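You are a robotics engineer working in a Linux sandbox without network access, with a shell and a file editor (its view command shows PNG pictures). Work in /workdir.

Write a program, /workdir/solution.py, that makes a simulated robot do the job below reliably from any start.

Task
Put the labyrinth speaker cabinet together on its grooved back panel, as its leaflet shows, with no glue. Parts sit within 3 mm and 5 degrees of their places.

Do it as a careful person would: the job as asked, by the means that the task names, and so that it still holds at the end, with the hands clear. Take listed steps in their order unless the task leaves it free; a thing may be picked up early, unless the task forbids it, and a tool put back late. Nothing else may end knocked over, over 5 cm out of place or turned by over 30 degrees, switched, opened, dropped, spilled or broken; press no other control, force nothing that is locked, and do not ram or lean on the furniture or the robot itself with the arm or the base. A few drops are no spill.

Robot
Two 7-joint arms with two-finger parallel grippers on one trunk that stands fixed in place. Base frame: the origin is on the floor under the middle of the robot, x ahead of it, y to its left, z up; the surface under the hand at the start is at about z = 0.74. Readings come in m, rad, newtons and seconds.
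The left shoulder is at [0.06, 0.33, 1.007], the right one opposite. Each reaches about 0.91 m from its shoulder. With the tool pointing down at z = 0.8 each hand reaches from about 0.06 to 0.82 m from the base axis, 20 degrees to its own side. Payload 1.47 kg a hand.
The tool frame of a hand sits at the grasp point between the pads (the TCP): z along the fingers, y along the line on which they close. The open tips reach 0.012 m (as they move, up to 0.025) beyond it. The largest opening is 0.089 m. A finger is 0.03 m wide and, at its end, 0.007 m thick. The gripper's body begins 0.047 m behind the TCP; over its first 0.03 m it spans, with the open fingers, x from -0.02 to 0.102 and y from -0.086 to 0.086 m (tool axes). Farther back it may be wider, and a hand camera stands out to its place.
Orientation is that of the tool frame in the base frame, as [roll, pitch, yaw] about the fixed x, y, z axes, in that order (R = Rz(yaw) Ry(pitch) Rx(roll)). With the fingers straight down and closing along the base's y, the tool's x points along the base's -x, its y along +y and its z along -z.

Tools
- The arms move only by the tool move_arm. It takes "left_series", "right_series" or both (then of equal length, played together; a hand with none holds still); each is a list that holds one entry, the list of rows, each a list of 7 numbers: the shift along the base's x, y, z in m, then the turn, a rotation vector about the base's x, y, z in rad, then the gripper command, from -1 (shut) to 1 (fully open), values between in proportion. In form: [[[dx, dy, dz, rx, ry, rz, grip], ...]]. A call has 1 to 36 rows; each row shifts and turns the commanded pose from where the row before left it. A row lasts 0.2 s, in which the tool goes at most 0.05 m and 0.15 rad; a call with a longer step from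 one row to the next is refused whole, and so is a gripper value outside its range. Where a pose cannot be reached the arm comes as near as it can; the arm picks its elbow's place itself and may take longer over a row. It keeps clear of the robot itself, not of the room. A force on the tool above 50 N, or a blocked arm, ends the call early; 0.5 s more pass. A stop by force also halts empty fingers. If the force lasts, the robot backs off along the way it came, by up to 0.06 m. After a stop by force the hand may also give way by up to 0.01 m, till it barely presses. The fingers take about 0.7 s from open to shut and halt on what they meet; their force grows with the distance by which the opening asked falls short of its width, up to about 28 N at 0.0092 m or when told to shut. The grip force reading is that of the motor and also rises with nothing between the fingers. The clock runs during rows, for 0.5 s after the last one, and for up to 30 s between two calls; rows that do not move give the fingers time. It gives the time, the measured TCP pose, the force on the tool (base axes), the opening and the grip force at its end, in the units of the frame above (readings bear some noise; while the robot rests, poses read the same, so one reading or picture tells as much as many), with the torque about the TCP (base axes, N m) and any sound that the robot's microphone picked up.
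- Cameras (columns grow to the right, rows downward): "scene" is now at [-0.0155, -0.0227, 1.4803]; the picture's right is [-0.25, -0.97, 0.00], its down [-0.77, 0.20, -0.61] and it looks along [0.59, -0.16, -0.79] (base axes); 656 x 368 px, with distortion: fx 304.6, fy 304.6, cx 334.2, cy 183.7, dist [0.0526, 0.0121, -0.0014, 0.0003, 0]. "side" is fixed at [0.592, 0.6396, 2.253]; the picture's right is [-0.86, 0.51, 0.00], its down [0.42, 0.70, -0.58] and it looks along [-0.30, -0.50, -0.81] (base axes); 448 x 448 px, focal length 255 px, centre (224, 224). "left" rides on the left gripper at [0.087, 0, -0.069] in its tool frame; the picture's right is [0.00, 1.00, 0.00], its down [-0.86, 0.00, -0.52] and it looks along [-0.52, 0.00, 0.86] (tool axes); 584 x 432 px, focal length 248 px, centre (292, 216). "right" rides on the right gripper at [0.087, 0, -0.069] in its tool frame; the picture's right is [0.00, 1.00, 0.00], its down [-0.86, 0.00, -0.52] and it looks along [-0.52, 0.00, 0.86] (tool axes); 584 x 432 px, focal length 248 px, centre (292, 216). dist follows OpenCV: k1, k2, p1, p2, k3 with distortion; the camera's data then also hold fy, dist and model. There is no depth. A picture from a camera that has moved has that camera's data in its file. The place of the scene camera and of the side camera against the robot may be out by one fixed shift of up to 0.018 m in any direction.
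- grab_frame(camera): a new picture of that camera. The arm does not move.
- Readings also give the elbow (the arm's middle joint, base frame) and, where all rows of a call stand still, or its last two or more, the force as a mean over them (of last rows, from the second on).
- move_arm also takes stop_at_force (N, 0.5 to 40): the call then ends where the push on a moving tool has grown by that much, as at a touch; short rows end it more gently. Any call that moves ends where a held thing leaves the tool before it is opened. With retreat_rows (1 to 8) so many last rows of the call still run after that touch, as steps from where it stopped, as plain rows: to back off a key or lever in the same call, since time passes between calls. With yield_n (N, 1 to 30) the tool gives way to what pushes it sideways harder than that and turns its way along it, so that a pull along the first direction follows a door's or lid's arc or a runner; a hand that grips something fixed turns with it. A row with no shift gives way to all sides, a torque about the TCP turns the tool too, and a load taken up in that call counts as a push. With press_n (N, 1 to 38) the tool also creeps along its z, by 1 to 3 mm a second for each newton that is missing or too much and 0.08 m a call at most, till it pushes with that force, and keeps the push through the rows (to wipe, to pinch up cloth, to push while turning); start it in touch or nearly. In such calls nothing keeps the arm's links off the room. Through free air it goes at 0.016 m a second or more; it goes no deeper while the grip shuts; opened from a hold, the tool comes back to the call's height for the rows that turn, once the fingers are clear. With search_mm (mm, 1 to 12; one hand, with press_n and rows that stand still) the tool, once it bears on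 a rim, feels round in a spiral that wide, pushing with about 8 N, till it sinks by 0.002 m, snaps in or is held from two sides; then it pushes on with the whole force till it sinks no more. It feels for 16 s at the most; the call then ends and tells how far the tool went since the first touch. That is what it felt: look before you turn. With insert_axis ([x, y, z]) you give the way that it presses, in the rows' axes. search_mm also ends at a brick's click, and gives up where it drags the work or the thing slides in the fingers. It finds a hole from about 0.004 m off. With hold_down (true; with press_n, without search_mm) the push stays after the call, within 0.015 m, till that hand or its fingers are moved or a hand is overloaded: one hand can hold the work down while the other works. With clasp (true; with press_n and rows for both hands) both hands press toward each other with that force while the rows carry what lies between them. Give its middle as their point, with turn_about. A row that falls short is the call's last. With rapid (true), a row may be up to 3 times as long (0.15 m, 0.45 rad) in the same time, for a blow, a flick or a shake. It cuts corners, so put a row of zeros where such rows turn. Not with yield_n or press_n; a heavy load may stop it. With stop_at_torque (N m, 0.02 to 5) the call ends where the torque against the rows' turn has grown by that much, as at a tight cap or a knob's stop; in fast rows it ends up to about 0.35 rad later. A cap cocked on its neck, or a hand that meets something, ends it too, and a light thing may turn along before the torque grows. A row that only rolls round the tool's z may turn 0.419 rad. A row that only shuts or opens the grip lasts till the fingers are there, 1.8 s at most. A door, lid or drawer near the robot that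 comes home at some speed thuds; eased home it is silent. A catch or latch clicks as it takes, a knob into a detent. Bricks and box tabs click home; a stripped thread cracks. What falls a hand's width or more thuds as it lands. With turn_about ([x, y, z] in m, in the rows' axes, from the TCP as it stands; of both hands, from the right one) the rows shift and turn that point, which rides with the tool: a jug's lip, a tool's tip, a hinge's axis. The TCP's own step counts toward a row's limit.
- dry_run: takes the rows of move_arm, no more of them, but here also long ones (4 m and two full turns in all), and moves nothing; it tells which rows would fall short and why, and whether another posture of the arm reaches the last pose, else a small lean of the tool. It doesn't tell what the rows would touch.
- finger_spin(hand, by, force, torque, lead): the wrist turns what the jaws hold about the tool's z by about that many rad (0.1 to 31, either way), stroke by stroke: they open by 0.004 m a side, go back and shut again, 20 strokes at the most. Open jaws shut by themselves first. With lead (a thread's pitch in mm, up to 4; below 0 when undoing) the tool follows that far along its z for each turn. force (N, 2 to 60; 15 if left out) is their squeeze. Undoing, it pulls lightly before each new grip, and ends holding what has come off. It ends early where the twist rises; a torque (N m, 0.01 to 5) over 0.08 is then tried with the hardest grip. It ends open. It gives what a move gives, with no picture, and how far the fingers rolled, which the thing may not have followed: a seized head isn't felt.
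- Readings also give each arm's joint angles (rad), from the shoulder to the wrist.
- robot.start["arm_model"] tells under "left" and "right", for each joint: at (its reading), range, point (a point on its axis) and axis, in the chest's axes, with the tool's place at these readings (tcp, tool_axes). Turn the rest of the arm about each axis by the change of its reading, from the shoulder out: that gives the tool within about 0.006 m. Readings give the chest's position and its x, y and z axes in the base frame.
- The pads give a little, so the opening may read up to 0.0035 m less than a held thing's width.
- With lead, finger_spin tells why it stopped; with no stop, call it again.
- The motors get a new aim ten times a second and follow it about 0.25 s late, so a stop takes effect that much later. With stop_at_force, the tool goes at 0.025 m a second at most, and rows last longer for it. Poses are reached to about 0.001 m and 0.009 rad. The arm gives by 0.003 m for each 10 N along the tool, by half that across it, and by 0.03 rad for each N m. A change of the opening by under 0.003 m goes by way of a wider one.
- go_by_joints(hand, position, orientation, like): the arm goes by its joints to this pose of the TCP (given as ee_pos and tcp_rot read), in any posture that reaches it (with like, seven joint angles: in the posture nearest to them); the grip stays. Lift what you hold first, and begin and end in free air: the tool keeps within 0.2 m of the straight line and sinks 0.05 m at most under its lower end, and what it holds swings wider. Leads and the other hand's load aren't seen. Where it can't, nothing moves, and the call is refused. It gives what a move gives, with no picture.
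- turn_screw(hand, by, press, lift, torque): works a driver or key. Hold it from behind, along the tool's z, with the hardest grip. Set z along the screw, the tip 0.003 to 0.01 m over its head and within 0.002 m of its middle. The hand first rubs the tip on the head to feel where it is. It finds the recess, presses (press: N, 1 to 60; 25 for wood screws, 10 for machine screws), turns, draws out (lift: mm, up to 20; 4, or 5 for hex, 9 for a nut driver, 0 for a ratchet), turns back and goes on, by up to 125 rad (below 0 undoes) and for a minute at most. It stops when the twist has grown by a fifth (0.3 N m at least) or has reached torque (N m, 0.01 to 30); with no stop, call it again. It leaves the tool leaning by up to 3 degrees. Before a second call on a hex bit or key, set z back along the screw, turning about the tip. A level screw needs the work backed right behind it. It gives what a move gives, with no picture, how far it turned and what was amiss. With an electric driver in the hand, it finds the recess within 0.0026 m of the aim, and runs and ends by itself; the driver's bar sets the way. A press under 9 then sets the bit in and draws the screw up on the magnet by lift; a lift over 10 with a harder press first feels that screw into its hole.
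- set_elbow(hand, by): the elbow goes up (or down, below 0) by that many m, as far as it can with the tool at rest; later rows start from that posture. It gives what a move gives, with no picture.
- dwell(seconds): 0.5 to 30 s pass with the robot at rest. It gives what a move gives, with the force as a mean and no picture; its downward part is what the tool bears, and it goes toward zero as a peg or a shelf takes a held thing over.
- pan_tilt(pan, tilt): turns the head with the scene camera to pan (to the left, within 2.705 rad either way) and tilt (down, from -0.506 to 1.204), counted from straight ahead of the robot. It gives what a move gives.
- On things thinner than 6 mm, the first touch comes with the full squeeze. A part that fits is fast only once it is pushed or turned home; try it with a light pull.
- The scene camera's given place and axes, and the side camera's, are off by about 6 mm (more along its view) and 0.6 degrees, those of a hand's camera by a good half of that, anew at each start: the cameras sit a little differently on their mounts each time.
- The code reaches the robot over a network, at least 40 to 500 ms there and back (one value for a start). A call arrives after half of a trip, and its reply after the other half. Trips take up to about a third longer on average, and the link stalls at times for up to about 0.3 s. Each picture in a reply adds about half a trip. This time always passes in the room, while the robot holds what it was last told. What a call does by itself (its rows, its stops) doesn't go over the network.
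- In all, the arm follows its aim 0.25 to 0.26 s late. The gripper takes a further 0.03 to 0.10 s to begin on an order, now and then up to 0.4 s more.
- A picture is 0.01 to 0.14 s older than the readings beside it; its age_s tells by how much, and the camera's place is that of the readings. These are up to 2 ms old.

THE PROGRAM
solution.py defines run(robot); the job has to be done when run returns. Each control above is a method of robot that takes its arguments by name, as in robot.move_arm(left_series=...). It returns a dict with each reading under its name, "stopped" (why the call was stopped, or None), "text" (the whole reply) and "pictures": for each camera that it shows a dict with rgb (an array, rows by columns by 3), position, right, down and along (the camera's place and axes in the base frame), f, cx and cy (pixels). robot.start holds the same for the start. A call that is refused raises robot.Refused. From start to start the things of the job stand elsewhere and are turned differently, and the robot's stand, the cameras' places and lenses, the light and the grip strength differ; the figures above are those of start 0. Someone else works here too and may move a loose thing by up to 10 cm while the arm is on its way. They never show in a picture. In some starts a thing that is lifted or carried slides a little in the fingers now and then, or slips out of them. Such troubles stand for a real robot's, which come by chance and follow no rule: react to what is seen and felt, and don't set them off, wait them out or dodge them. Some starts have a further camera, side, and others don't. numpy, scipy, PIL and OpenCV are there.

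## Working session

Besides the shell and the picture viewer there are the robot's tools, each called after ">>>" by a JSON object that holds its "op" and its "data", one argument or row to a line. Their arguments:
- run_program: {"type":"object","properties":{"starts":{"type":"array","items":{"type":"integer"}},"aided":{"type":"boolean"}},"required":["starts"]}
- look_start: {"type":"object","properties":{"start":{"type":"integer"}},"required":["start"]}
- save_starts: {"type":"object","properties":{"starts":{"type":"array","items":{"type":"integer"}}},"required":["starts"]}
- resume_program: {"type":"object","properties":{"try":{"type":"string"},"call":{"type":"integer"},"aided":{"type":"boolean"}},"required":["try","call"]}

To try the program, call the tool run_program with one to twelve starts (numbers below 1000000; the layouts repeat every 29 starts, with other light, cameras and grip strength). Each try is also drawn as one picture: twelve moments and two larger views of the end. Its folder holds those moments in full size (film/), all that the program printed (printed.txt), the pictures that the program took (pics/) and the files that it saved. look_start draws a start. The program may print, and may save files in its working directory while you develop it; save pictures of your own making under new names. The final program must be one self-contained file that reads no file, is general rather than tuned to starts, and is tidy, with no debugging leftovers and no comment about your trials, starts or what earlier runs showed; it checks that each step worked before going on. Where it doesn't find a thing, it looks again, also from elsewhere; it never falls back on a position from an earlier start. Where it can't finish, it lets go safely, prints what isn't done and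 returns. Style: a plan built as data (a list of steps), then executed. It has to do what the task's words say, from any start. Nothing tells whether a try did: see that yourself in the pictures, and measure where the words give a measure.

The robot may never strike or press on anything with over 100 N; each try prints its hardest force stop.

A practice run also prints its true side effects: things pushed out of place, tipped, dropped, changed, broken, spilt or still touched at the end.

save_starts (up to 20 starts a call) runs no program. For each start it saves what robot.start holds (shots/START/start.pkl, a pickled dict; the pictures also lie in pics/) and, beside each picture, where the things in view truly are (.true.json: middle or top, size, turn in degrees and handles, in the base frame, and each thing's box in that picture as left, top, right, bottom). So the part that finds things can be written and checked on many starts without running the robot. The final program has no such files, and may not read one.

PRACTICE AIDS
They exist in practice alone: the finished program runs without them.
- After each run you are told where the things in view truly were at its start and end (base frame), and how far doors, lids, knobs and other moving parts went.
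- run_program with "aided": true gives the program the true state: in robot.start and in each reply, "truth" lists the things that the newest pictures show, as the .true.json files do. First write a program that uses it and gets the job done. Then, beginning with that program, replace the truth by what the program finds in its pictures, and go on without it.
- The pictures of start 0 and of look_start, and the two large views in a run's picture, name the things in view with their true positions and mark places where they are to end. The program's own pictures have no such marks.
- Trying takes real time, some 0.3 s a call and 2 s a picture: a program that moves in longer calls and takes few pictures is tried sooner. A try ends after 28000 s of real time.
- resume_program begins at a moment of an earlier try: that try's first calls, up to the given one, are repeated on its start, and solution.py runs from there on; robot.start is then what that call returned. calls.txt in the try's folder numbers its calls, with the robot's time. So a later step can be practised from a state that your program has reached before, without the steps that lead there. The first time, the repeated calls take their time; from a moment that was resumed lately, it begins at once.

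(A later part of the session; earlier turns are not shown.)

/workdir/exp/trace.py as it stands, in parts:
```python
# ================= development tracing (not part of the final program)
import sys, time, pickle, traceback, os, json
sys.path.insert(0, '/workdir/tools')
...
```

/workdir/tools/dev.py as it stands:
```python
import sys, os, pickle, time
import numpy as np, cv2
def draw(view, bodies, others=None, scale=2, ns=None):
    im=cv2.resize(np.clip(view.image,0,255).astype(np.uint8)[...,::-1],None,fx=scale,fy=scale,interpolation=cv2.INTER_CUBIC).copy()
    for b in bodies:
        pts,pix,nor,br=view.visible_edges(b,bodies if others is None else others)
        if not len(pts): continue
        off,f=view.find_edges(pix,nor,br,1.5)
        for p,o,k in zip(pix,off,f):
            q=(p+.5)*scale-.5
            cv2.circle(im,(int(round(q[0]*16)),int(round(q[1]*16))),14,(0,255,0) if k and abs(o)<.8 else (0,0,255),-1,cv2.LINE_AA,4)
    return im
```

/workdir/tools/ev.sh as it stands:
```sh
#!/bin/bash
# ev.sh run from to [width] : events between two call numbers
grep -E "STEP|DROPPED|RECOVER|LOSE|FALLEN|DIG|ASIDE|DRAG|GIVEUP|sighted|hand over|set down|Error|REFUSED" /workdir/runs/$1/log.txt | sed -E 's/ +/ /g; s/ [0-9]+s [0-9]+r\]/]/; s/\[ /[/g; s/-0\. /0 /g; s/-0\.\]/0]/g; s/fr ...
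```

>>> {"op": "run_program", "data": {
  "starts": [46,47,48,49],
  "aided": true
}}

```text
start 46: the program ran to its end; ended at 1678 s after 993 calls; force stops 0; side effects: none; picture: runs/030_start46/film.png
truly, at the start (base frame, m): grooved back panel middle [0.597, -0.015, 0.747], turned -180.0 degrees; long wall middle [0.724, 0.248, 0.778], turned -82.0 degrees; long wall middle [0.684, 0.242, 0.778], turned -82.0 degrees; short wall middle [0.645, 0.237, 0.778], turned -82.0 degrees; short wall middle [0.605, 0.231, 0.778], turned -82.0 degrees; walnut divider middle [0.566, 0.225, 0.778], turned -82.0 degrees; walnut divider middle [0.526, 0.22, 0.778], turned -82.0 degrees; walnut divider middle [0.487, 0.214, 0.778], turned -82.0 degrees; foam damper middle [0.837, 0.343, 0.763], turned 70.0 degrees; foam damper middle [0.763, -0.302, 0.763], turned -156.0 degrees; short dowel middle [0.664, -0.222, 0.764], turned -79.0 degrees; short dowel middle [0.671, -0.257, 0.764], turned -79.0 degrees; bamboo baffle middle [0.5, -0.317, 0.774], turned -104.0 degrees; black banana plug middle [0.53, 0.655, 0.746], turned -90.0 degrees; black banana plug middle [0.53, 0.695, 0.746], turned -90.0 degrees; blue banana plug middle [0.53, 0.615, 0.746], turned -90.0 degrees
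truly, at the end (base frame, m): grooved back panel middle [0.602, -0.016, 0.747], turned -180.0 degrees; long wall middle [0.602, -0.085, 0.779], turned 0.0 degrees; long wall middle [0.601, 0.053, 0.779], turned -180.0 degrees; short wall middle [0.492, -0.016, 0.779], turned 90.0 degrees; short wall middle [0.711, -0.015, 0.779], turned -90.0 degrees; walnut divider middle [0.54, 0.002, 0.779], turned 90.0 degrees; foam damper middle [0.615, -0.015, 0.778], turned -180.0 degrees; short dowel middle [0.517, -0.086, 0.808], turned 46.0 degrees; bamboo baffle middle [0.602, -0.017, 0.815], turned -180.0 degrees; blue banana plug middle [0.53, 0.615, 0.746], turned -90.0 degrees; blue terminal pack middle [0.48, -0.655, 0.75], turned -3.0 degrees; blue banana plug middle [0.53, 0.575, 0.746], turned -90.0 degrees; black banana plug middle [0.53, 0.655, 0.746], turned -90.0 degrees; green banana plug middle [0.53, 0.535, 0.746], turned -90.0 degrees; black banana plug middle [0.53, 0.695, 0.746], turned -90.0 degrees; green banana plug middle [0.53, 0.495, 0.746], turned -90.0 degrees
truly, parts that move: kit box inner wall turns from 90 (shut) to 0 (open) degrees: 0 at the start, 0 to 0 on the way, 0 at the end
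first divider: the divider is not where it was
first damper: the damper is not where it was
second damper: the damper is nowhere to be seen
first dowel: the dowel has left the fingers
first dowel: the dowel does not come between the fingers
solution.py:2184: UserWarning: Gimbal lock detected. Setting third angle to zero since it is not possible to uniquely determine all angles.
  if after: after(self, r, *a, **k)
solution.py:2238: UserWarning: Gimbal lock detected. Setting third angle to zero since it is not possible to uniquely determine all angles.
  STATE['quiet'] = False; after(self, r, T, time.time() - t, *a)
solution.py:2182: UserWarning: Gimbal lock detected. Setting third angle to zero since it is not possible to uniquely determine all angles.
  if before: before(self, *a, **k)
first dowel: the dowel has moved in the fingers
second dowel: the dowel has left the fingers
fourth dowel: the dowel is not in its hole
fourth dowel: the dowel is hemmed in
The cabinet is assembled.

start 47: the program ran to its end; ended at 1810 s after 921 calls; force stops 0; side effects: none; picture: runs/030_start47/film.png
truly, at the start (base frame, m): grooved back panel middle [0.577, -0.17, 0.747], turned 101.0 degrees; long wall middle [0.69, 0.245, 0.778], turned -65.0 degrees; long wall middle [0.654, 0.229, 0.778], turned -65.0 degrees; short wall middle [0.618, 0.212, 0.778], turned -65.0 degrees; short wall middle [0.581, 0.195, 0.778], turned -65.0 degrees; walnut divider middle [0.545, 0.178, 0.778], turned -65.0 degrees; walnut divider middle [0.509, 0.161, 0.778], turned -65.0 degrees; walnut divider middle [0.472, 0.144, 0.778], turned -65.0 degrees; foam damper middle [0.736, -0.09, 0.763], turned -15.0 degrees; foam damper middle [0.752, -0.417, 0.763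], turned -87.0 degrees; short dowel middle [0.763, -0.199, 0.764], turned -62.0 degrees; short dowel middle [0.78, -0.231, 0.764], turned -62.0 degrees; short dowel middle [0.797, -0.263, 0.764], turned -62.0 degrees; short dowel middle [0.814, -0.294, 0.764], turned -62.0 degrees; bamboo baffle middle [0.559, -0.395, 0.774], turned -103.0 degrees; panel rest middle [0.56, -0.39, 0.754], turned -103.0 degrees
truly, at the end (base frame, m): grooved back panel middle [0.579, -0.173, 0.747], turned 101.0 degrees; long wall middle [0.512, -0.187, 0.779], turned -79.0 degrees; long wall middle [0.647, -0.16, 0.779], turned -79.0 degrees; short wall middle [0.559, -0.066, 0.779], turned 11.0 degrees; short wall middle [0.6, -0.28, 0.779], turned -169.0 degrees; walnut divider middle [0.585, -0.109, 0.779], turned 11.0 degrees; walnut divider middle [0.559, -0.165, 0.779], turned -169.0 degrees; walnut divider middle [0.605, -0.207, 0.779], turned 11.0 degrees; foam damper middle [0.583, -0.187, 0.778], turned -79.0 degrees; foam damper middle [0.572, -0.136, 0.778], turned -80.0 degrees; short dowel middle [0.664, -0.244, 0.808], turned 32.0 degrees; short dowel middle [0.496, -0.103, 0.808], turned 86.0 degrees; bamboo baffle middle [0.58, -0.173, 0.815], turned 101.0 degrees; black banana plug middle [0.58, 0.595, 0.746], turned -90.0 degrees; black banana plug middle [0.58, 0.555, 0.746], turned -90.0 degrees; blue banana plug middle [0.58, 0.515, 0.746], turned -90.0 degrees
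first divider: the divider has left the fingers
third divider: the divider has left the fingers
third divider: the divider does not come between the fingers
first long wall: the long wall has left the fingers
first dowel: the dowel is not in its hole
solution.py:2184: UserWarning: Gimbal lock detected. Setting third angle to zero since it is not possible to uniquely determine all angles.
  if after: after(self, r, *a, **k)
solution.py:2238: UserWarning: Gimbal lock detected. Setting third angle to zero since it is not possible to uniquely determine all angles.
  STATE['quiet'] = False; after(self, r, T, time.time() - t, *a)
solution.py:2182: UserWarning: Gimbal lock detected. Setting third angle to zero since it is not possible to uniquely determine all angles.
  if before: before(self, *a, **k)
first dowel: the dowel does not come between the fingers
second dowel: the dowel has left the fingers
third dowel: the dowel has left the fingers
fourth dowel: the dowel has left the fingers
The cabinet is assembled.

start 48: the program ran to its end; ended at 1300 s after 757 calls; force stops 0; side effects: none; picture: runs/030_start48/film.png
truly, at the start (base frame, m): grooved back panel middle [0.415, -0.051, 0.747], turned 177.0 degrees; long wall middle [0.742, 0.242, 0.778], turned -70.0 degrees; long wall middle [0.704, 0.229, 0.778], turned -70.0 degrees; short wall middle [0.667, 0.215, 0.778], turned -70.0 degrees; short wall middle [0.629, 0.202, 0.778], turned -70.0 degrees; walnut divider middle [0.592, 0.188, 0.778], turned -70.0 degrees; walnut divider middle [0.554, 0.175, 0.778], turned -70.0 degrees; walnut divider middle [0.516, 0.161, 0.778], turned -70.0 degrees; foam damper middle [0.623, 0.015, 0.763], turned -137.0 degrees; foam damper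 middle [0.7, -0.046, 0.763], turned -25.0 degrees; short dowel middle [0.705, -0.161, 0.764], turned -96.0 degrees; short dowel middle [0.701, -0.197, 0.764], turned -96.0 degrees; short dowel middle [0.698, -0.232, 0.764], turned -96.0 degrees; short dowel middle [0.694, -0.268, 0.764], turned -96.0 degrees; bamboo baffle middle [0.551, -0.354, 0.774], turned -79.0 degrees; yellow capacitor middle [0.36, -0.705, 0.75], turned -6.0 degrees
truly, at the end (base frame, m): grooved back panel middle [0.413, -0.051, 0.747], turned 177.0 degrees; long wall middle [0.409, -0.119, 0.779], turned -2.0 degrees; long wall middle [0.416, 0.019, 0.779], turned -3.0 degrees; short wall middle [0.304, -0.045, 0.779], turned -93.0 degrees; short wall middle [0.521, -0.055, 0.779], turned -93.0 degrees; walnut divider middle [0.351, -0.029, 0.779], turned -93.0 degrees; walnut divider middle [0.4, -0.068, 0.779], turned -93.0 degrees; walnut divider middle [0.452, -0.034, 0.779], turned -93.0 degrees; foam damper middle [0.426, -0.05, 0.778], turned -2.0 degrees; foam damper middle [0.376, -0.049, 0.778], turned -2.0 degrees; short dowel middle [0.324, -0.116, 0.808], turned 133.0 degrees; short dowel middle [0.331, 0.022, 0.808], turned -78.0 degrees; bamboo baffle middle [0.412, -0.051, 0.815], turned 177.0 degrees; black banana plug middle [0.53, 0.605, 0.746], turned -90.0 degrees; blue banana plug middle [0.53, 0.565, 0.746], turned -90.0 degrees; black banana plug middle [0.53, 0.645, 0.746], turned -90.0 degrees
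first divider: the divider has left the fingers
first damper: the damper has left the fingers
second damper: the damper has left the fingers
second long wall: the long wall has left the fingers
second dowel: the dowel has left the fingers
third dowel: the dowel has left the fingers
third dowel: the dowel does not come between the fingers
solution.py:2184: UserWarning: Gimbal lock detected. Setting third angle to zero since it is not possible to uniquely determine all angles.
  if after: after(self, r, *a, **k)
solution.py:2238: UserWarning: Gimbal lock detected. Setting third angle to zero since it is not possible to uniquely determine all angles.
  STATE['quiet'] = False; after(self, r, T, time.time() - t, *a)
solution.py:2182: UserWarning: Gimbal lock detected. Setting third angle to zero since it is not possible to uniquely determine all angles.
  if before: before(self, *a, **k)
baffle: the baffle has left the fingers
The cabinet is assembled.

start 49: the program ran to its end; ended at 3721 s after 1776 calls; force stops 0; side effects: none; picture: runs/030_start49/film.png
truly, at the start (base frame, m): grooved back panel middle [0.469, -0.06, 0.747], turned -110.0 degrees; long wall middle [0.748, 0.196, 0.778], turned -77.0 degrees; long wall middle [0.709, 0.187, 0.778], turned -77.0 degrees; short wall middle [0.67, 0.177, 0.778], turned -77.0 degrees; short wall middle [0.631, 0.168, 0.778], turned -77.0 degrees; walnut divider middle [0.592, 0.159, 0.778], turned -77.0 degrees; walnut divider middle [0.553, 0.15, 0.778], turned -77.0 degrees; walnut divider middle [0.514, 0.141, 0.778], turned -77.0 degrees; foam damper middle [0.685, 0.002, 0.763], turned 75.0 degrees; foam damper middle [0.7, -0.09, 0.763], turned 111.0 degrees; short dowel middle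 [0.699, -0.235, 0.764], turned -75.0 degrees; short dowel middle [0.709, -0.27, 0.764], turned -75.0 degrees; bamboo baffle middle [0.514, -0.358, 0.774], turned -68.0 degrees; yellow capacitor middle [0.36, -0.705, 0.75], turned -6.0 degrees; black banana plug middle [0.53, 0.645, 0.746], turned -90.0 degrees; black banana plug middle [0.53, 0.605, 0.746], turned -90.0 degrees
truly, at the end (base frame, m): grooved back panel middle [0.471, -0.057, 0.747], turned -110.0 degrees; long wall middle [0.407, -0.034, 0.779], turned -110.0 degrees; long wall middle [0.536, -0.081, 0.779], turned -110.0 degrees; short wall middle [0.434, -0.16, 0.779], turned -20.0 degrees; short wall middle [0.51, 0.045, 0.779], turned -20.0 degrees; walnut divider middle [0.433, -0.109, 0.779], turned -20.0 degrees; walnut divider middle [0.484, -0.075, 0.779], turned -20.0 degrees; walnut divider middle [0.467, -0.015, 0.779], turned -20.0 degrees; foam damper middle [0.474, -0.045, 0.778], turned -110.0 degrees; foam damper middle [0.458, -0.092, 0.778], turned -110.0 degrees; bamboo baffle middle [0.514, -0.358, 0.774], turned -68.0 degrees; black banana plug middle [0.53, 0.605, 0.746], turned -90.0 degrees; blue banana plug middle [0.53, 0.565, 0.746], turned -90.0 degrees; black banana plug middle [0.53, 0.645, 0.746], turned -90.0 degrees; blue banana plug middle [0.53, 0.525, 0.746], turned -90.0 degrees; blue terminal pack middle [0.48, -0.705, 0.75], turned -3.0 degrees
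third divider: the divider is not where it was
first short wall: the short wall has left the fingers
first long wall: the long wall does not sit in its place
first long wall: the long wall does not sit in its place
first dowel: the dowel is not in its hole
solution.py:2184: UserWarning: Gimbal lock detected. Setting third angle to zero since it is not possible to uniquely determine all angles.
  if after: after(self, r, *a, **k)
solution.py:2238: UserWarning: Gimbal lock detected. Setting third angle to zero since it is not possible to uniquely determine all angles.
  STATE['quiet'] = False; after(self, r, T, time.time() - t, *a)
solution.py:2182: UserWarning: Gimbal lock detected. Setting third angle to zero since it is not possible to uniquely determine all angles.
  if before: before(self, *a, **k)
second dowel: the dowel has left the fingers
third dowel: the dowel is not in its hole
third dowel: the dowel is hemmed in
third dowel: the dowel is hemmed in
second long wall: the dowel is not where it was
second short wall: the dowel is hemmed in
second short wall: the dowel is not where it was
third dowel: the dowel does not come between the fingers
third dowel: the dowel does not come between the fingers
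third dowel: the dowel is not where it was
third dowel: the dowel does not come between the fingers
third dowel: the dowel is hemmed in
third dowel: the dowel is not where it was
fourth dowel: the dowel has left the fingers
The cabinet is assembled.
```

```bash
cd /workdir; sed -i 's/^import sys, time, pickle, traceback, os, json/import sys, time, pickle, traceback, os, json, warnings; warnings.simplefilter("ignore")/' exp/trace.py; tools/ev.sh 030_start49 0 9999 170 | grep -v "NoneType" | sed -E 's/ in panel.*//' | head -100
```

```text
[112] STEP third divider
[129] DROPPED divider [430.8 -105.8 801.2] [-11.8 0.3 -20.1]
[136] Trouble the divider is not where it was
[148] LOSE divider [430.7 -110.9 779. ] [0. 0. -20.2]
[157] FALLEN divider v[34, 35, 36] -> [431.1 -108. 779. ] [-6. -1.4 -19.7] 6s ('free', 0.9) TRUE [430. -108. 779.] yaw -20.0 tilt 6
[255] STEP first short wall
[269] DROPPED short wall [616.9 155.5 861. ] [-1.1 -1. -70.7]
[269] Astray the short wall has left the fingers
[278] FALLEN short wall v[54, 55, 56] -> [632.4 167.2 778.6] [-0.1 0.2 -76.8] 3s ('free', 0.95) TRUE [632. 167. 778.] yaw -77.0 tilt 0
[331] STEP first long wall
[344] DROPPED long wall [394.3 -31.9 862.8] [-12.2 1. 69.6]
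[351] Trouble the long wall does not sit in its place
[381] Trouble the long wall does not sit in its place
[462] STEP first dowel
[478] DROPPED dowel [437.3 47.8 841.2] [0.1 -16.1 -110.8]
[485] Astray the dowel is not in its hole
[505] sighted [95, 96, 97] True [406.4 91.2 743. ] [60.8 -90. 0. ] [10.5] TRUE [406. 91. 743.] yaw 150.0 tilt 90
[505] FALLEN dowel v[92, 93, 94] -> [406.4 91.2 743. ] [60.8 -90. 0. ] 13s ('flat', 1.05) TRUE [406. 91. 743.] yaw 150.0 tilt 90
[508] sighted [98] True [406.6 91. 743. ] [-120.3 -90. 0. ] [10.5] TRUE [406. 91. 743.] yaw 150.0 tilt 90
[516] move hand over [360. 115. 909.2] [0. 44.9 -90. ] value 15.3
[556] STEP second dowel
[567] Astray the dowel has left the fingers
[585] sighted [108, 109, 110] True [641.8 -282.6 743. ] [14.4 -90. 0. ] [10.5] TRUE [641. -283. 743.] yaw -74.0 tilt 90
[585] FALLEN dowel v[105, 106, 107] -> [641.8 -282.6 743. ] [14.4 -90. 0. ] 13s ('flat', 1.05) TRUE [641. -283. 743.] yaw -74.0 tilt 90
[588] sighted [111] True [641. -283.2 743. ] [-163.7 -90. 0. ] [10.5] TRUE [641. -283. 743.] yaw -74.0 tilt 90
[599] move hand over [357.8 124. 909.1] [45. 0. -151.4] value 15.5
[639] STEP third dowel
[659] DROPPED dowel [505. -164.9 838.6] [0.2 16. -110.8]
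[666] Astray the dowel is not in its hole
[684] sighted [122, 123, 124] True [506.4 -190.2 770. ] [0. 0. -1.3] [5.3] TRUE [376. -114. 808.] yaw 86.0 tilt 0
[684] FALLEN dowel v[119, 120, 121] -> [506.4 -190.2 770. ] [0. 0. -1.3] 12s ('flat', -0.24) TRUE [376. -114. 808.] yaw 86.0 tilt 0
[684] Blocked the dowel is hemmed in
[684] DIG [('long wall', [536.0, -82.0, 779.0])]
[684] ASIDE long wall
[703] ASIDE dowel
[706] sighted [127] True [507.2 -185.4 770. ] [0. 0. 115.7] [5.1] TRUE [376. -114. 808.] yaw 86.0 tilt 0
[712] sighted [129] True [503.1 -193.4 770. ] [0. 0. -173.4] [9.6] TRUE [728. -339. 764.] yaw -75.0 tilt 0
[715] Blocked the dowel is hemmed in
[715] DIG [('short wall', [433.0, -161.0, 779.0])]
[715] ASIDE short wall
[731] ASIDE dowel
[736] sighted [133] True [499.2 -182.5 770. ] [0. 0. 179.4] [5.3] TRUE [376. -114. 808.] yaw 86.0 tilt 0
[742] sighted [135] False [499.2 -182.5 770. ] [0. 0. 179.4] [2.8] TRUE [376. -114. 808.] yaw 86.0 tilt 0
[742] Astray the dowel is not where it was
[760] sighted [139, 140, 141] False [446.9 -264. 783. ] [68.5 -90. 0. ] [-2.6] TRUE [376. -114. 808.] yaw 86.0 tilt 0
[770] sighted [142, 143, 144] False [565. -286.4 783. ] [118.9 -90. 0. ] [-2.6] TRUE [728. -339. 764.] yaw -75.0 tilt 0
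[780] sighted [145, 146, 147] False [485.5 -250.1 785.1] [-55.8 -30.8 -1. ] [-2.6] TRUE [376. -114. 808.] yaw 86.0 tilt 0
[789] sighted [148, 149, 150] False [444.1 -266.4 790.8] [18.9 45.9 42. ] [-2.6] TRUE [728. -339. 764.] yaw -75.0 tilt 0
[798] sighted [151, 152, 153] False [402.8 -150.7 769.3] [-0.8 20.5 22.3] [-2.5] TRUE [376. -114. 808.] yaw 86.0 tilt 0
[798] FALLEN dowel v[136, 137, 138] -> None 67s None TRUE [376. -114. 808.] yaw 86.0 tilt 0
[816] sighted [157, 158, 159] True [365.7 -145.9 770. ] [0. 0. -3.8] [4.5] TRUE [376. -114. 808.] yaw 86.0 tilt 0
[816] FALLEN dowel v[154, 155, 156] -> [365.7 -145.9 770. ] [0. 0. -3.8] 10s ('flat', -0.25) TRUE [376. -114. 808.] yaw 86.0 tilt 0
[816] STEP second short wall
[816] ASIDE dowel
[816] Blocked the dowel is hemmed in
[816] DIG [('long wall', [406.0, -34.0, 779.0])]
[816] ASIDE long wall
[836] ASIDE dowel
[839] sighted [162] True [371.6 -136.4 770. ] [0. 0. 170.5] [4.4] TRUE [606. 360. 799.] yaw -135.0 tilt 180
[845] sighted [164] False [371.6 -136.4 770. ] [0. 0. 170.5] [2.3] TRUE [606. 360. 799.] yaw -135.0 tilt 180
[845] Astray the dowel is not where it was
[866] sighted [168, 169, 170] False [457.7 -125.9 758. ] [160.7 -90. 0. ] [0.5] 
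[875] sighted [171, 172, 173] False [373.2 -132.6 770. ] [0. 0. 0.5] [-2.7] 
[884] sighted [174, 175, 176] False [433.9 -269.1 783. ] [26.4 -90. 0. ] [-2.6] TRUE [728. -339. 764.] yaw -75.0 tilt 0
[893] sighted [177, 178, 179] False [503.3 -90.1 798.4] [-66.6 -66. 47.4] [-0.9] 
[902] sighted [180, 181, 182] False [486.4 -27.8 816. ] [-140.7 -3.2 -34.1] [-2.8] 
[911] sighted [183, 184, 185] False [420.2 -266.5 793.7] [162.2 -34.4 -44.3] [-2.8] 
[911] FALLEN dowel v[165, 166, 167] -> None 71s None 
[929] sighted [189, 190, 191] False [454. -123.9 758. ] [159.9 -90. 0. ] [0.8] 
[938] sighted [192, 193, 194] False [424.5 -113.5 758. ] [160.8 -90. 0. ] [1.3] 
[947] sighted [195, 196, 197] False [484.8 -178.6 758. ] [160.4 -90. 0. ] [-2.7] 
[956] sighted [198, 199, 200] False [503. -91.3 798.7] [-69.4 60.1 92.6] [-2.6] 
[965] sighted [201, 202, 203] False [430.5 -67.7 811.1] [171.6 -30.6 33. ] [-2.7] 
[974] sighted [204, 205, 206] False [420.2 -267.8 792. ] [39.4 -7.6 -154.3] [-2.8] TRUE [728. -339. 764.] yaw -75.0 tilt 0
[974] FALLEN dowel v[186, 187, 188] -> None 81s None TRUE [728. -339. 764.] yaw -75.0 tilt 0
[1008] sighted [213, 214, 215] False [765.4 175.5 763. ] [103.7 -90. 0. ] [2.1] TRUE [728. -339. 764.] yaw -75.0 tilt 0
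[1020] sighted [216, 217, 218] True [627.5 -272.1 755. ] [0. 0. 2.3] [5.9] TRUE [728. -339. 764.] yaw -75.0 tilt 0
[1020] FALLEN dowel v[207, 208, 209, 210, 211, 212] -> [627.5 -272.1 755. ] [0. 0. 2.3] 41s ('flat', 0.38) TRUE [728. -339. 764.] yaw -75.0 tilt 0
[1185] STEP third dowel
[1191] sighted [240] True [629.3 -272.6 755. ] [0. 0. 172.6] [10.4] TRUE [728. -339. 764.] yaw -75.0 tilt 0
[1197] sighted [242] True [628.8 -272.7 755. ] [0. 0. 174.1] [10.3] TRUE [378. -113. 808.] yaw 25.0 tilt 180
[1207] Trouble the dowel does not come between the fingers
[1207] LOSE dowel [628.8 -272.7 755. ] [0. 0. 174.1]
[1227] sighted [247, 248, 249] False [735.2 -352.5 763. ] [19.8 -90. 0. ] [-0.7] TRUE [728. -339. 764.] yaw -75.0 tilt 0
[1236] sighted [250, 251, 252] False [509.9 -237.1 783. ] [28.9 -90. 0. ] [-2.6] TRUE [378. -113. 808.] yaw 25.0 tilt 180
[1246] sighted [253, 254, 255] False [544.3 -231.2 783. ] [100.2 -90. 0. ] [-2.6] TRUE [378. -113. 808.] yaw 25.0 tilt 180
[1255] sighted [256, 257, 258] False [737.2 -355.3 758.1] [85.2 -21.4 -67.5] [-2.5] TRUE [728. -339. 764.] yaw -75.0 tilt 0
[1265] sighted [259, 260, 261] False [721.5 -335.8 790.3] [14.4 -18.3 -57.4] [-2.6] TRUE [728. -339. 764.] yaw -75.0 tilt 0
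[1274] sighted [262, 263, 264] True [724.1 -301.4 775.5] [178.4 -18.1 -153.9] [4.4] TRUE [728. -339. 764.] yaw -75.0 tilt 0
[1274] FALLEN dowel v[244, 245, 246] -> [724.1 -301.4 775.5] [178.4 -18.1 -153.9] 87s ('free', -0.26) TRUE [728. -339. 764.] yaw -75.0 tilt 0
[1277] sighted [265, 262, 263] True [724.5 -302.1 774.3] [-0.8 -20.9 -165. ] [4.7] TRUE [728. -339. 764.] yaw -75.0 tilt 0
[1283] sighted [267, 262, 263] True [724.5 -302.1 774.3] [-0.8 -20.9 -165. ] [4.5] TRUE [728. -339. 764.] yaw -75.0 tilt 0
[1295] Trouble the dowel does not come between the fingers
[1295] LOSE dowel [724.5 -302.1 774.3] [-0.8 -20.9 -165. ]
[1315] sighted [272, 273, 274] False [729. -294.4 775. ] [0. 0. 4.8] [-2.] TRUE [728. -339. 764.] yaw -75.0 tilt 0
[1324] sighted [275, 276, 277] False [712. -228.4 763. ] [106.4 -90. 0. ] [-0.3] TRUE [546. -269. 743.] yaw -119.0 tilt 90
[1333] sighted [278, 279, 280] False [827.8 -258.9 755. ] [0. 0. -2.4] [-2.5] TRUE [728. -339. 764.] yaw -75.0 tilt 0
[1342] sighted [281, 282, 283] False [733.2 -333.7 788.2] [-156. 12.3 100.8] [-2.5] TRUE [728. -339. 764.] yaw -75.0 tilt 0
[1351] sighted [284, 285, 286] False [602.1 -434.7 786.6] [-112.9 18. 66.9] [-2.7] TRUE [728. -339. 764.] yaw -75.0 tilt 0
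[1360] sighted [287, 288, 289] False [682.6 -225.8 767.9] [10.6 33.4 -1.7] [-0.9] TRUE [546. -269. 743.] yaw -119.0 tilt 90
```

```bash
cd /workdir && ls && wc -l src/*.py && cat build.sh && cat tools/ev.sh && ls runs | tail -20
```

```text
__pycache__
build.sh
exp
pics
runs
shots
solution.py
src
start0
tools
view
   109 src/a_base.py
   218 src/b_shapes.py
   183 src/c_vision.py
   221 src/d_search.py
   167 src/e_arm.py
   336 src/f_plan.py
   526 src/g_bench.py
   351 src/h_steps.py
  2111 total
#!/bin/bash
cd /workdir; cat src/[a-w]_*.py "$@" > solution.py; python3 -m py_compile solution.py && wc -l solution.py
#!/bin/bash
# ev.sh run from to [width] : events between two call numbers
grep -E "STEP|DROPPED|RECOVER|LOSE|FALLEN|DIG|ASIDE|DRAG|GIVEUP|sighted|hand over|set down|Error|REFUSED" /workdir/runs/$1/log.txt | sed -E 's/ +/ /g; s/ [0-9]+s [0-9]+r\]/]/; s/\[ /[/g; s/-0\. /0 /g; s/-0\.\]/0]/g; s/from \[[^]]*\] \[[^]]*\] //; s/RECOVER //' | awk -v a=${2:-0} -v b=${3:-99999} '{n=substr($1,2)+0} n<a||n>b{next} /STEP/{s=$0;next} /LOSE/&&last~/Astray/{next} {if(s&&substr(s,index(s,"STEP"))!=p){print s;p=substr(s,index(s,"STEP"))};s="";print;last=$0}' | cut -c1-${4:-190}
022_start29
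023_start29
024_start0
025_start37
025_start38
025_start39
025_start40
028_start129
028_start136
028_start37
028_start41
028_start42
028_start43
028_start44
028_start45
029_start39
030_start46
030_start47
030_start48
030_start49
```

```bash
cd /workdir && cat src/a_base.py src/b_shapes.py
```

```text
"""Assembles the labyrinth speaker cabinet on its grooved back panel."""
from dataclasses import dataclass, replace
from functools import lru_cache
from itertools import combinations, product

import cv2
import numpy as np
from scipy.ndimage import gaussian_filter1d
from scipy.spatial.transform import Rotation

MM = 1e-3
DEG = np.pi / 180
TABLE = 0.74
UP = np.array([0.0, 0.0, 1.0])
DOWNWARD = np.diag([-1.0, 1.0, -1.0])


class Trouble(Exception):
    """Something did not go as intended; body is the thing that it concerns, if any."""

    def __init__(self, text, body=None):
        super().__init__(text if body is None else f'the {body.shape.name} {text}')
        self.body = body


class Astray(Trouble):
    """A thing is not where it was thought to be, and has to be looked for."""


class Blocked(Trouble):
    """The fingers cannot get at a part."""


# ---------------------------------------------------------------- geometry

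def spin(vector):
    return Rotation.from_rotvec(vector).as_matrix()


def turn_of(matrix):
    return Rotation.from_matrix(matrix[:3, :3]).as_rotvec()


def pose(place=(0, 0, 0), yaw=0.0, axes=None):
    T = np.eye(4)
    T[:3, :3] = spin(UP * yaw) if axes is None else axes
    T[:3, 3] = place
    return T


def twist(step):
    return pose(step[:3], axes=spin(step[3:]))


def inverse(T):
    return pose(-T[:3, :3].T @ T[:3, 3], axes=T[:3, :3].T)


def apply(T, points):
    """Moves points by one pose or by each of many."""
    return np.asarray(points, float) @ T[..., :3, :3].swapaxes(-1, -2) + (T[:3, 3] if T.ndim == 2 else T[..., None, :3, 3])


def shifted(T, shift):
    return pose(T[:3, 3] + shift, axes=T[:3, :3])


def raised(T, height):
    return shifted(T, UP * height)


def backed(T, distance):
    return shifted(T, -T[:3, 2] * distance)


def unit(vector):
    return vector / np.maximum(np.linalg.norm(vector, axis=-1, keepdims=True), 1e-12)


def wrap(angle, period=2 * np.pi):
    return (angle + period / 2) % period - period / 2


def yaw_of(T):
    return np.arctan2(T[1, 0], T[0, 0])


def gap(A, B):
    """The shift and the turn, in base axes, that lead from pose A to pose B."""
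    return B[:3, 3] - A[:3, 3], turn_of(B[:3, :3] @ A[:3, :3].T)


def tool_axes(heading, lean=(0, 0, 0)):
    return spin(lean) @ spin(UP * heading) @ DOWNWARD


def heading_of(T):
    """The turn about the vertical of one tool pose or many."""
    axes = T[..., :3, :3] @ DOWNWARD
    return np.arctan2(axes[..., 1, 0] - axes[..., 0, 1], axes[..., 0, 0] + axes[..., 1, 1])


def lean_of(T):
    axis = np.cross(-UP, T[:3, 2])
    return unit(axis) * np.arctan2(np.linalg.norm(axis), -T[2, 2])


def turned_about(point, turn):
    return pose(point) @ pose(axes=spin(turn)) @ pose(-np.asarray(point))


# ---------------------------------------------------------------- the kit's shapes

AXES = np.eye(3)
WOOD, BLUE = 1, -1


def grid(*ranges):
    return np.stack(np.meshgrid(*ranges, indexing='ij'), -1).reshape(-1, len(ranges))


def rectangle(x, y):
    return [(-x, -y), (x, -y), (x, y), (-x, y)]


def box_distance(points, T, half):
    """The distance of points from a box, below zero inside it."""
    beyond = np.abs(apply(inverse(T), points)) - half
    return np.linalg.norm(np.maximum(beyond, 0), axis=-1) + np.minimum(beyond.max(-1), 0)


def box_skin(half, spacing):
    """Points all over the surface of a box."""
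    points = grid(*[np.linspace(-h, h, int(np.ceil(2 * h / spacing)) + 1) for h in half])
    return points[(np.abs(points) > half - 1e-6).any(1)]


class Shape:
    """A box with sampled edges. A sample holds a point, a tangent, the normals of the two faces
    that meet there, their widths, and a flag that says that the first face is the brighter one."""

    def __init__(self, name, size_mm, tint=WOOD):
        self.name, self.tint = name, tint
        self.half = np.array(size_mm) * MM / 2
        self.corners = grid(*[(-1, 1)] * 3) * self.half
        self.core = grid(*[np.linspace(2 * MM - h, h - 2 * MM, 1 + int(h > 8 * MM) + int(h / 0.02))
                           if h > 8 * MM else [0] for h in self.half])
        self.skin = box_skin(self.half, 8 * MM)
        self.rows = np.zeros((0, 15))

    def add(self, *row):
        self.rows = np.vstack([self.rows, np.hstack(row)])

    def edge(self, a, b, first, second, first_width, second_width, bright=False):
        length = np.linalg.norm(b - a)
        count = int(max(length / (3 * MM), min(length / (1.2 * MM), 7), 1))
        margin = min(1.5 * MM, length / 2)
        for along in np.linspace(margin, length - margin, count):
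            self.add(a + unit(b - a) * along, np.cross(first, second), first, second,
                     first_width, second_width, bright)

    def rim(self, points_mm, depth=1.0, bright=False, closed=True):
        """Adds a line of edges of the top face, which lies to the left of it."""
        points = [np.array([x * MM, y * MM, self.half[2]]) for x, y in points_mm]
        for a, b in zip(points, points[1:] + points[:closed]):
            self.edge(a, b, UP, np.cross(unit(b - a), UP), 1.0, depth, bright)
        return self

    def hole(self, x, y, radius):
        for angle in np.linspace(0, 2 * np.pi, int(max(16, 2.5 * radius)), endpoint=False):
            out = spin(UP * angle)[:, 0]
            point = np.array([x * MM, y * MM, self.half[2]]) + out * radius * MM
            self.add(point, np.cross(out, UP), UP, -out, 1.0, 1.0, True)
        return self

    def box_edges(self, bevel=0.0):
        for i, j, k in ((2, 0, 1), (2, 1, 0), (0, 1, 2)):
            for si, sj in grid((1, -1), (1, -1)):
                middle = (AXES[i] * si + AXES[j] * sj) * (self.half - bevel * MM)
                reach = AXES[k] * self.half[k]
                self.edge(middle - reach, middle + reach, AXES[i] * si, AXES[j] * sj,
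                          2 * self.half[j], 2 * self.half[i])
        return self

    def edges(self, eye):
        return self.rows

    def depth_below(self, T):
        """How far the shape reaches below its middle at this pose."""
        return np.abs(T[..., 2, :3]) @ self.half

    def laid_flat(self, T):
        """The nearest axes with which the shape stands on a face."""
        k = np.abs(T[2, :3]).argmax()
        return Rotation.align_vectors([UP * np.sign(T[2, k])], [T[:3, k]])[0].as_matrix() @ T[:3, :3]


class Rod(Shape):
    """A round rod along z, whose outline depends on where it is seen from."""

    def edges(self, eye):
        radius, end = self.half[0], self.half[2]
        facing = np.arctan2(eye[1], eye[0])
        aside = np.arccos(min(radius / np.hypot(eye[0], eye[1]), 1.0))
        rest = np.r_[unit(eye), unit(eye), 1.0, 1.0, 0]
        rows = []
        for side in (1, -1):
            out = spin(UP * (facing + side * aside))[:, 0]
            for z in np.linspace(2 * MM - end, end - 2 * MM, 20):
                rows.append(np.r_[out * radius + UP * z, UP, rest])
            for angle in facing + np.pi * (side * eye[2] > end) + np.linspace(-0.9, 0.9, 9):
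                out = spin(UP * angle)[:, 0]
                rows.append(np.r_[out * radius + UP * side * end, np.cross(UP, out), rest])
        return np.array(rows)

    def depth_below(self, T):
        upright = np.abs(T[..., 2, 2])
        return upright * self.half[2] + np.sqrt(np.maximum(1 - upright ** 2, 0)) * self.half[0]


class Cushion(Shape):
    """A box with rounded edges, of which only the outline is sharp."""
    rounding = 2.5 * MM

    def edges(self, eye):
        points, tangents, first, second = np.split(self.rows[:, :12], 4, axis=1)
        inner = points - (first + second) * self.rounding
        sight = unit(eye - inner)
        out = unit(np.cross(tangents, sight))
        out *= np.sign((out * (first + second)).sum(1, keepdims=True))
        keep = (first * sight).sum(1) * (second * sight).sum(1) < 0
        keep &= (np.abs(inner) <= self.half - self.rounding + 1e-6).all(1)
        rest = np.tile([1.0, 1.0, 0], (len(points), 1))
        return np.hstack([inner + out * self.rounding, tangents, sight, sight, rest])[keep]


def make_panel():
    x, y, w, e = 102.8, 62.8, 4.7, 25.4
    land = [(-x, -y), (-38 - w, -y), (-38 - w, e), (-38 + w, e), (-38 + w, -y),
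            (62 - w, -y), (62 - w, e), (62 + w, e), (62 + w, -y), (x, -y), (x, y),
            (12 + w, y), (12 + w, -e), (12 - w, -e), (12 - w, y), (-x, y)]
    shape = Shape('back panel', (240, 160, 15)).rim(rectangle(120, 80), 15 * MM, True)
    return shape.rim(rectangle(115.2, 75.2)[::-1], bright=True).rim(land, bright=True)


def make_baffle():
    shape = Shape('baffle', (240, 160, 12)).rim(rectangle(120, 80), 12 * MM).hole(-72.3, 0, 26.5)
    for ends in (((71.3, -42), (71.3, 42)), ((77, 47.3), (93, 47.3)),
                 ((98.7, 42), (98.7, -42)), ((93, -47.3), (77, -47.3))):
        shape.rim(ends, bright=True, closed=False)
    for x, y in rectangle(85, 69):
        shape.hole(x, y, 3.3)
    shape.core = shape.core[(np.abs(shape.core[:, 0]) < 0.04) | (np.abs(shape.core[:, 0]) > 0.105)
                            | (np.abs(shape.core[:, 1]) > 0.055)]
    return shape


def composite(base, riders):
    """One shape for a base with things on it, made of the upward edges of them all."""
    shape = Shape(base.name, 2 * base.half / MM)
    pieces = [(base, np.eye(4))] + riders
    shape.core = np.vstack([apply(T, piece.core) for piece, T in pieces])
    for piece, T in pieces:
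        directions = piece.rows[:, 3:12].reshape(-1, 3) @ T[:3, :3].T
        rows = np.hstack([apply(T, piece.rows[:, :3]), directions.reshape(-1, 9), piece.rows[:, 12:]])
        keep = np.maximum(rows[:, 8], rows[:, 11]) > 0.7
        for other, S in riders:
            keep &= box_distance(rows[:, :3] + UP * 5 * MM, S, other.half) > 2 * MM
        shape.rows = np.vstack([shape.rows, rows[keep]])
    return shape


PANEL = make_panel()
BAFFLE = make_baffle()
DIVIDER = Shape('divider', (88, 9, 60)).box_edges(0.25)
SHORT_WALL = Shape('short wall', (125, 12, 60)).box_edges(0.2)
LONG_WALL = Shape('long wall', (230, 12, 60)).box_edges().hole(-85, 0, 3.2).hole(85, 0, 3.2)
DAMPER = Cushion('damper', (39, 46, 46), BLUE).box_edges()
DOWEL = Rod('dowel', (6, 6, 30)).box_edges()
BLOCK = Shape('dowel block', (150, 40, 20)).box_edges()
RACK = Shape('rack', (80, 280, 20)).box_edges()
REST = Shape('baffle rest', (120, 100, 28)).box_edges()
MOUTH = Shape('dowel hole', (44, 12, 60)).hole(0, 0, 3.2)
MOUTH.rim([(-22, -6), (22, -6)], 0.06, closed=False).rim([(22, 6), (-22, 6)], 0.06, closed=False)
CABINET = Shape('cabinet', (230, 150, 160))
CLEARING = Shape('clearing', (110, 110, 200))

BOARDS = (DIVIDER, SHORT_WALL, LONG_WALL)
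GROOVE_DEPTH, BOARD_HEIGHT = 6 * MM, 31.5 * MM
IN_RACK = [(board, pose((0, 0.04 * (slot - 3), 0.028)))
           for slot, board in enumerate([DIVIDER] * 3 + [SHORT_WALL] * 2 + [LONG_WALL] * 2)]
IN_BLOCK = [(DOWEL, pose((0.036 * (hole - 1.5), 0, 0.014))) for hole in range(4)]
UNDER_BAFFLE = pose((-0.005, 0, -0.02))


# How far a thing may be from where it is thought to be: three shifts and three turns.
ON_TABLE = (0.01, 0.01, 1e-6, 1e-6, 1e-6, 0.1)
IN_HAND = np.array([0.002, 0.0002, 0.0001, 0.003, 0.04, 0.003])
SEATED = np.array([0.0004, 0.0004, 0.0001, 0.004, 0.004, 0.004])
ON_RIM = (0.002, 0.002, 0.0003, 0.004, 0.004, 0.006)
MOUTH_PLAY = (0.001, 0.002, 1e-6, 1e-6, 1e-6, 0.003)
FREE = (0.004, 0.004, 0.004, 0.06, 0.06, 0.06)
MOUNT_PLAY = (0.004, 0.004, 0.006, 0.007, 0.007, 0.007)


@dataclass(eq=False)
class Body:
    """A thing at the pose T, which is relative to its carrier: a hand, another body or nothing.
    Sightings are the views in which a fallen part was found."""
    shape: Shape
    T: np.ndarray
    carrier: object = None
    play: tuple = ON_TABLE
    sightings: tuple = ()

    def where(self, tools=None):
        return self.T if self.carrier is None else self.carrier.where(tools) @ self.T

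    def in_hand(self):
        return self.carrier.in_hand() if isinstance(self.carrier, Body) else self.carrier is not None

    def distance_from(self, other):
        return box_distance(apply(self.where(), self.shape.skin), other.where(), other.shape.half).min()

    def pass_to(self, carrier):
        T = self.where()
        self.carrier, self.T = carrier, T if carrier is None else inverse(carrier.where()) @ T
```

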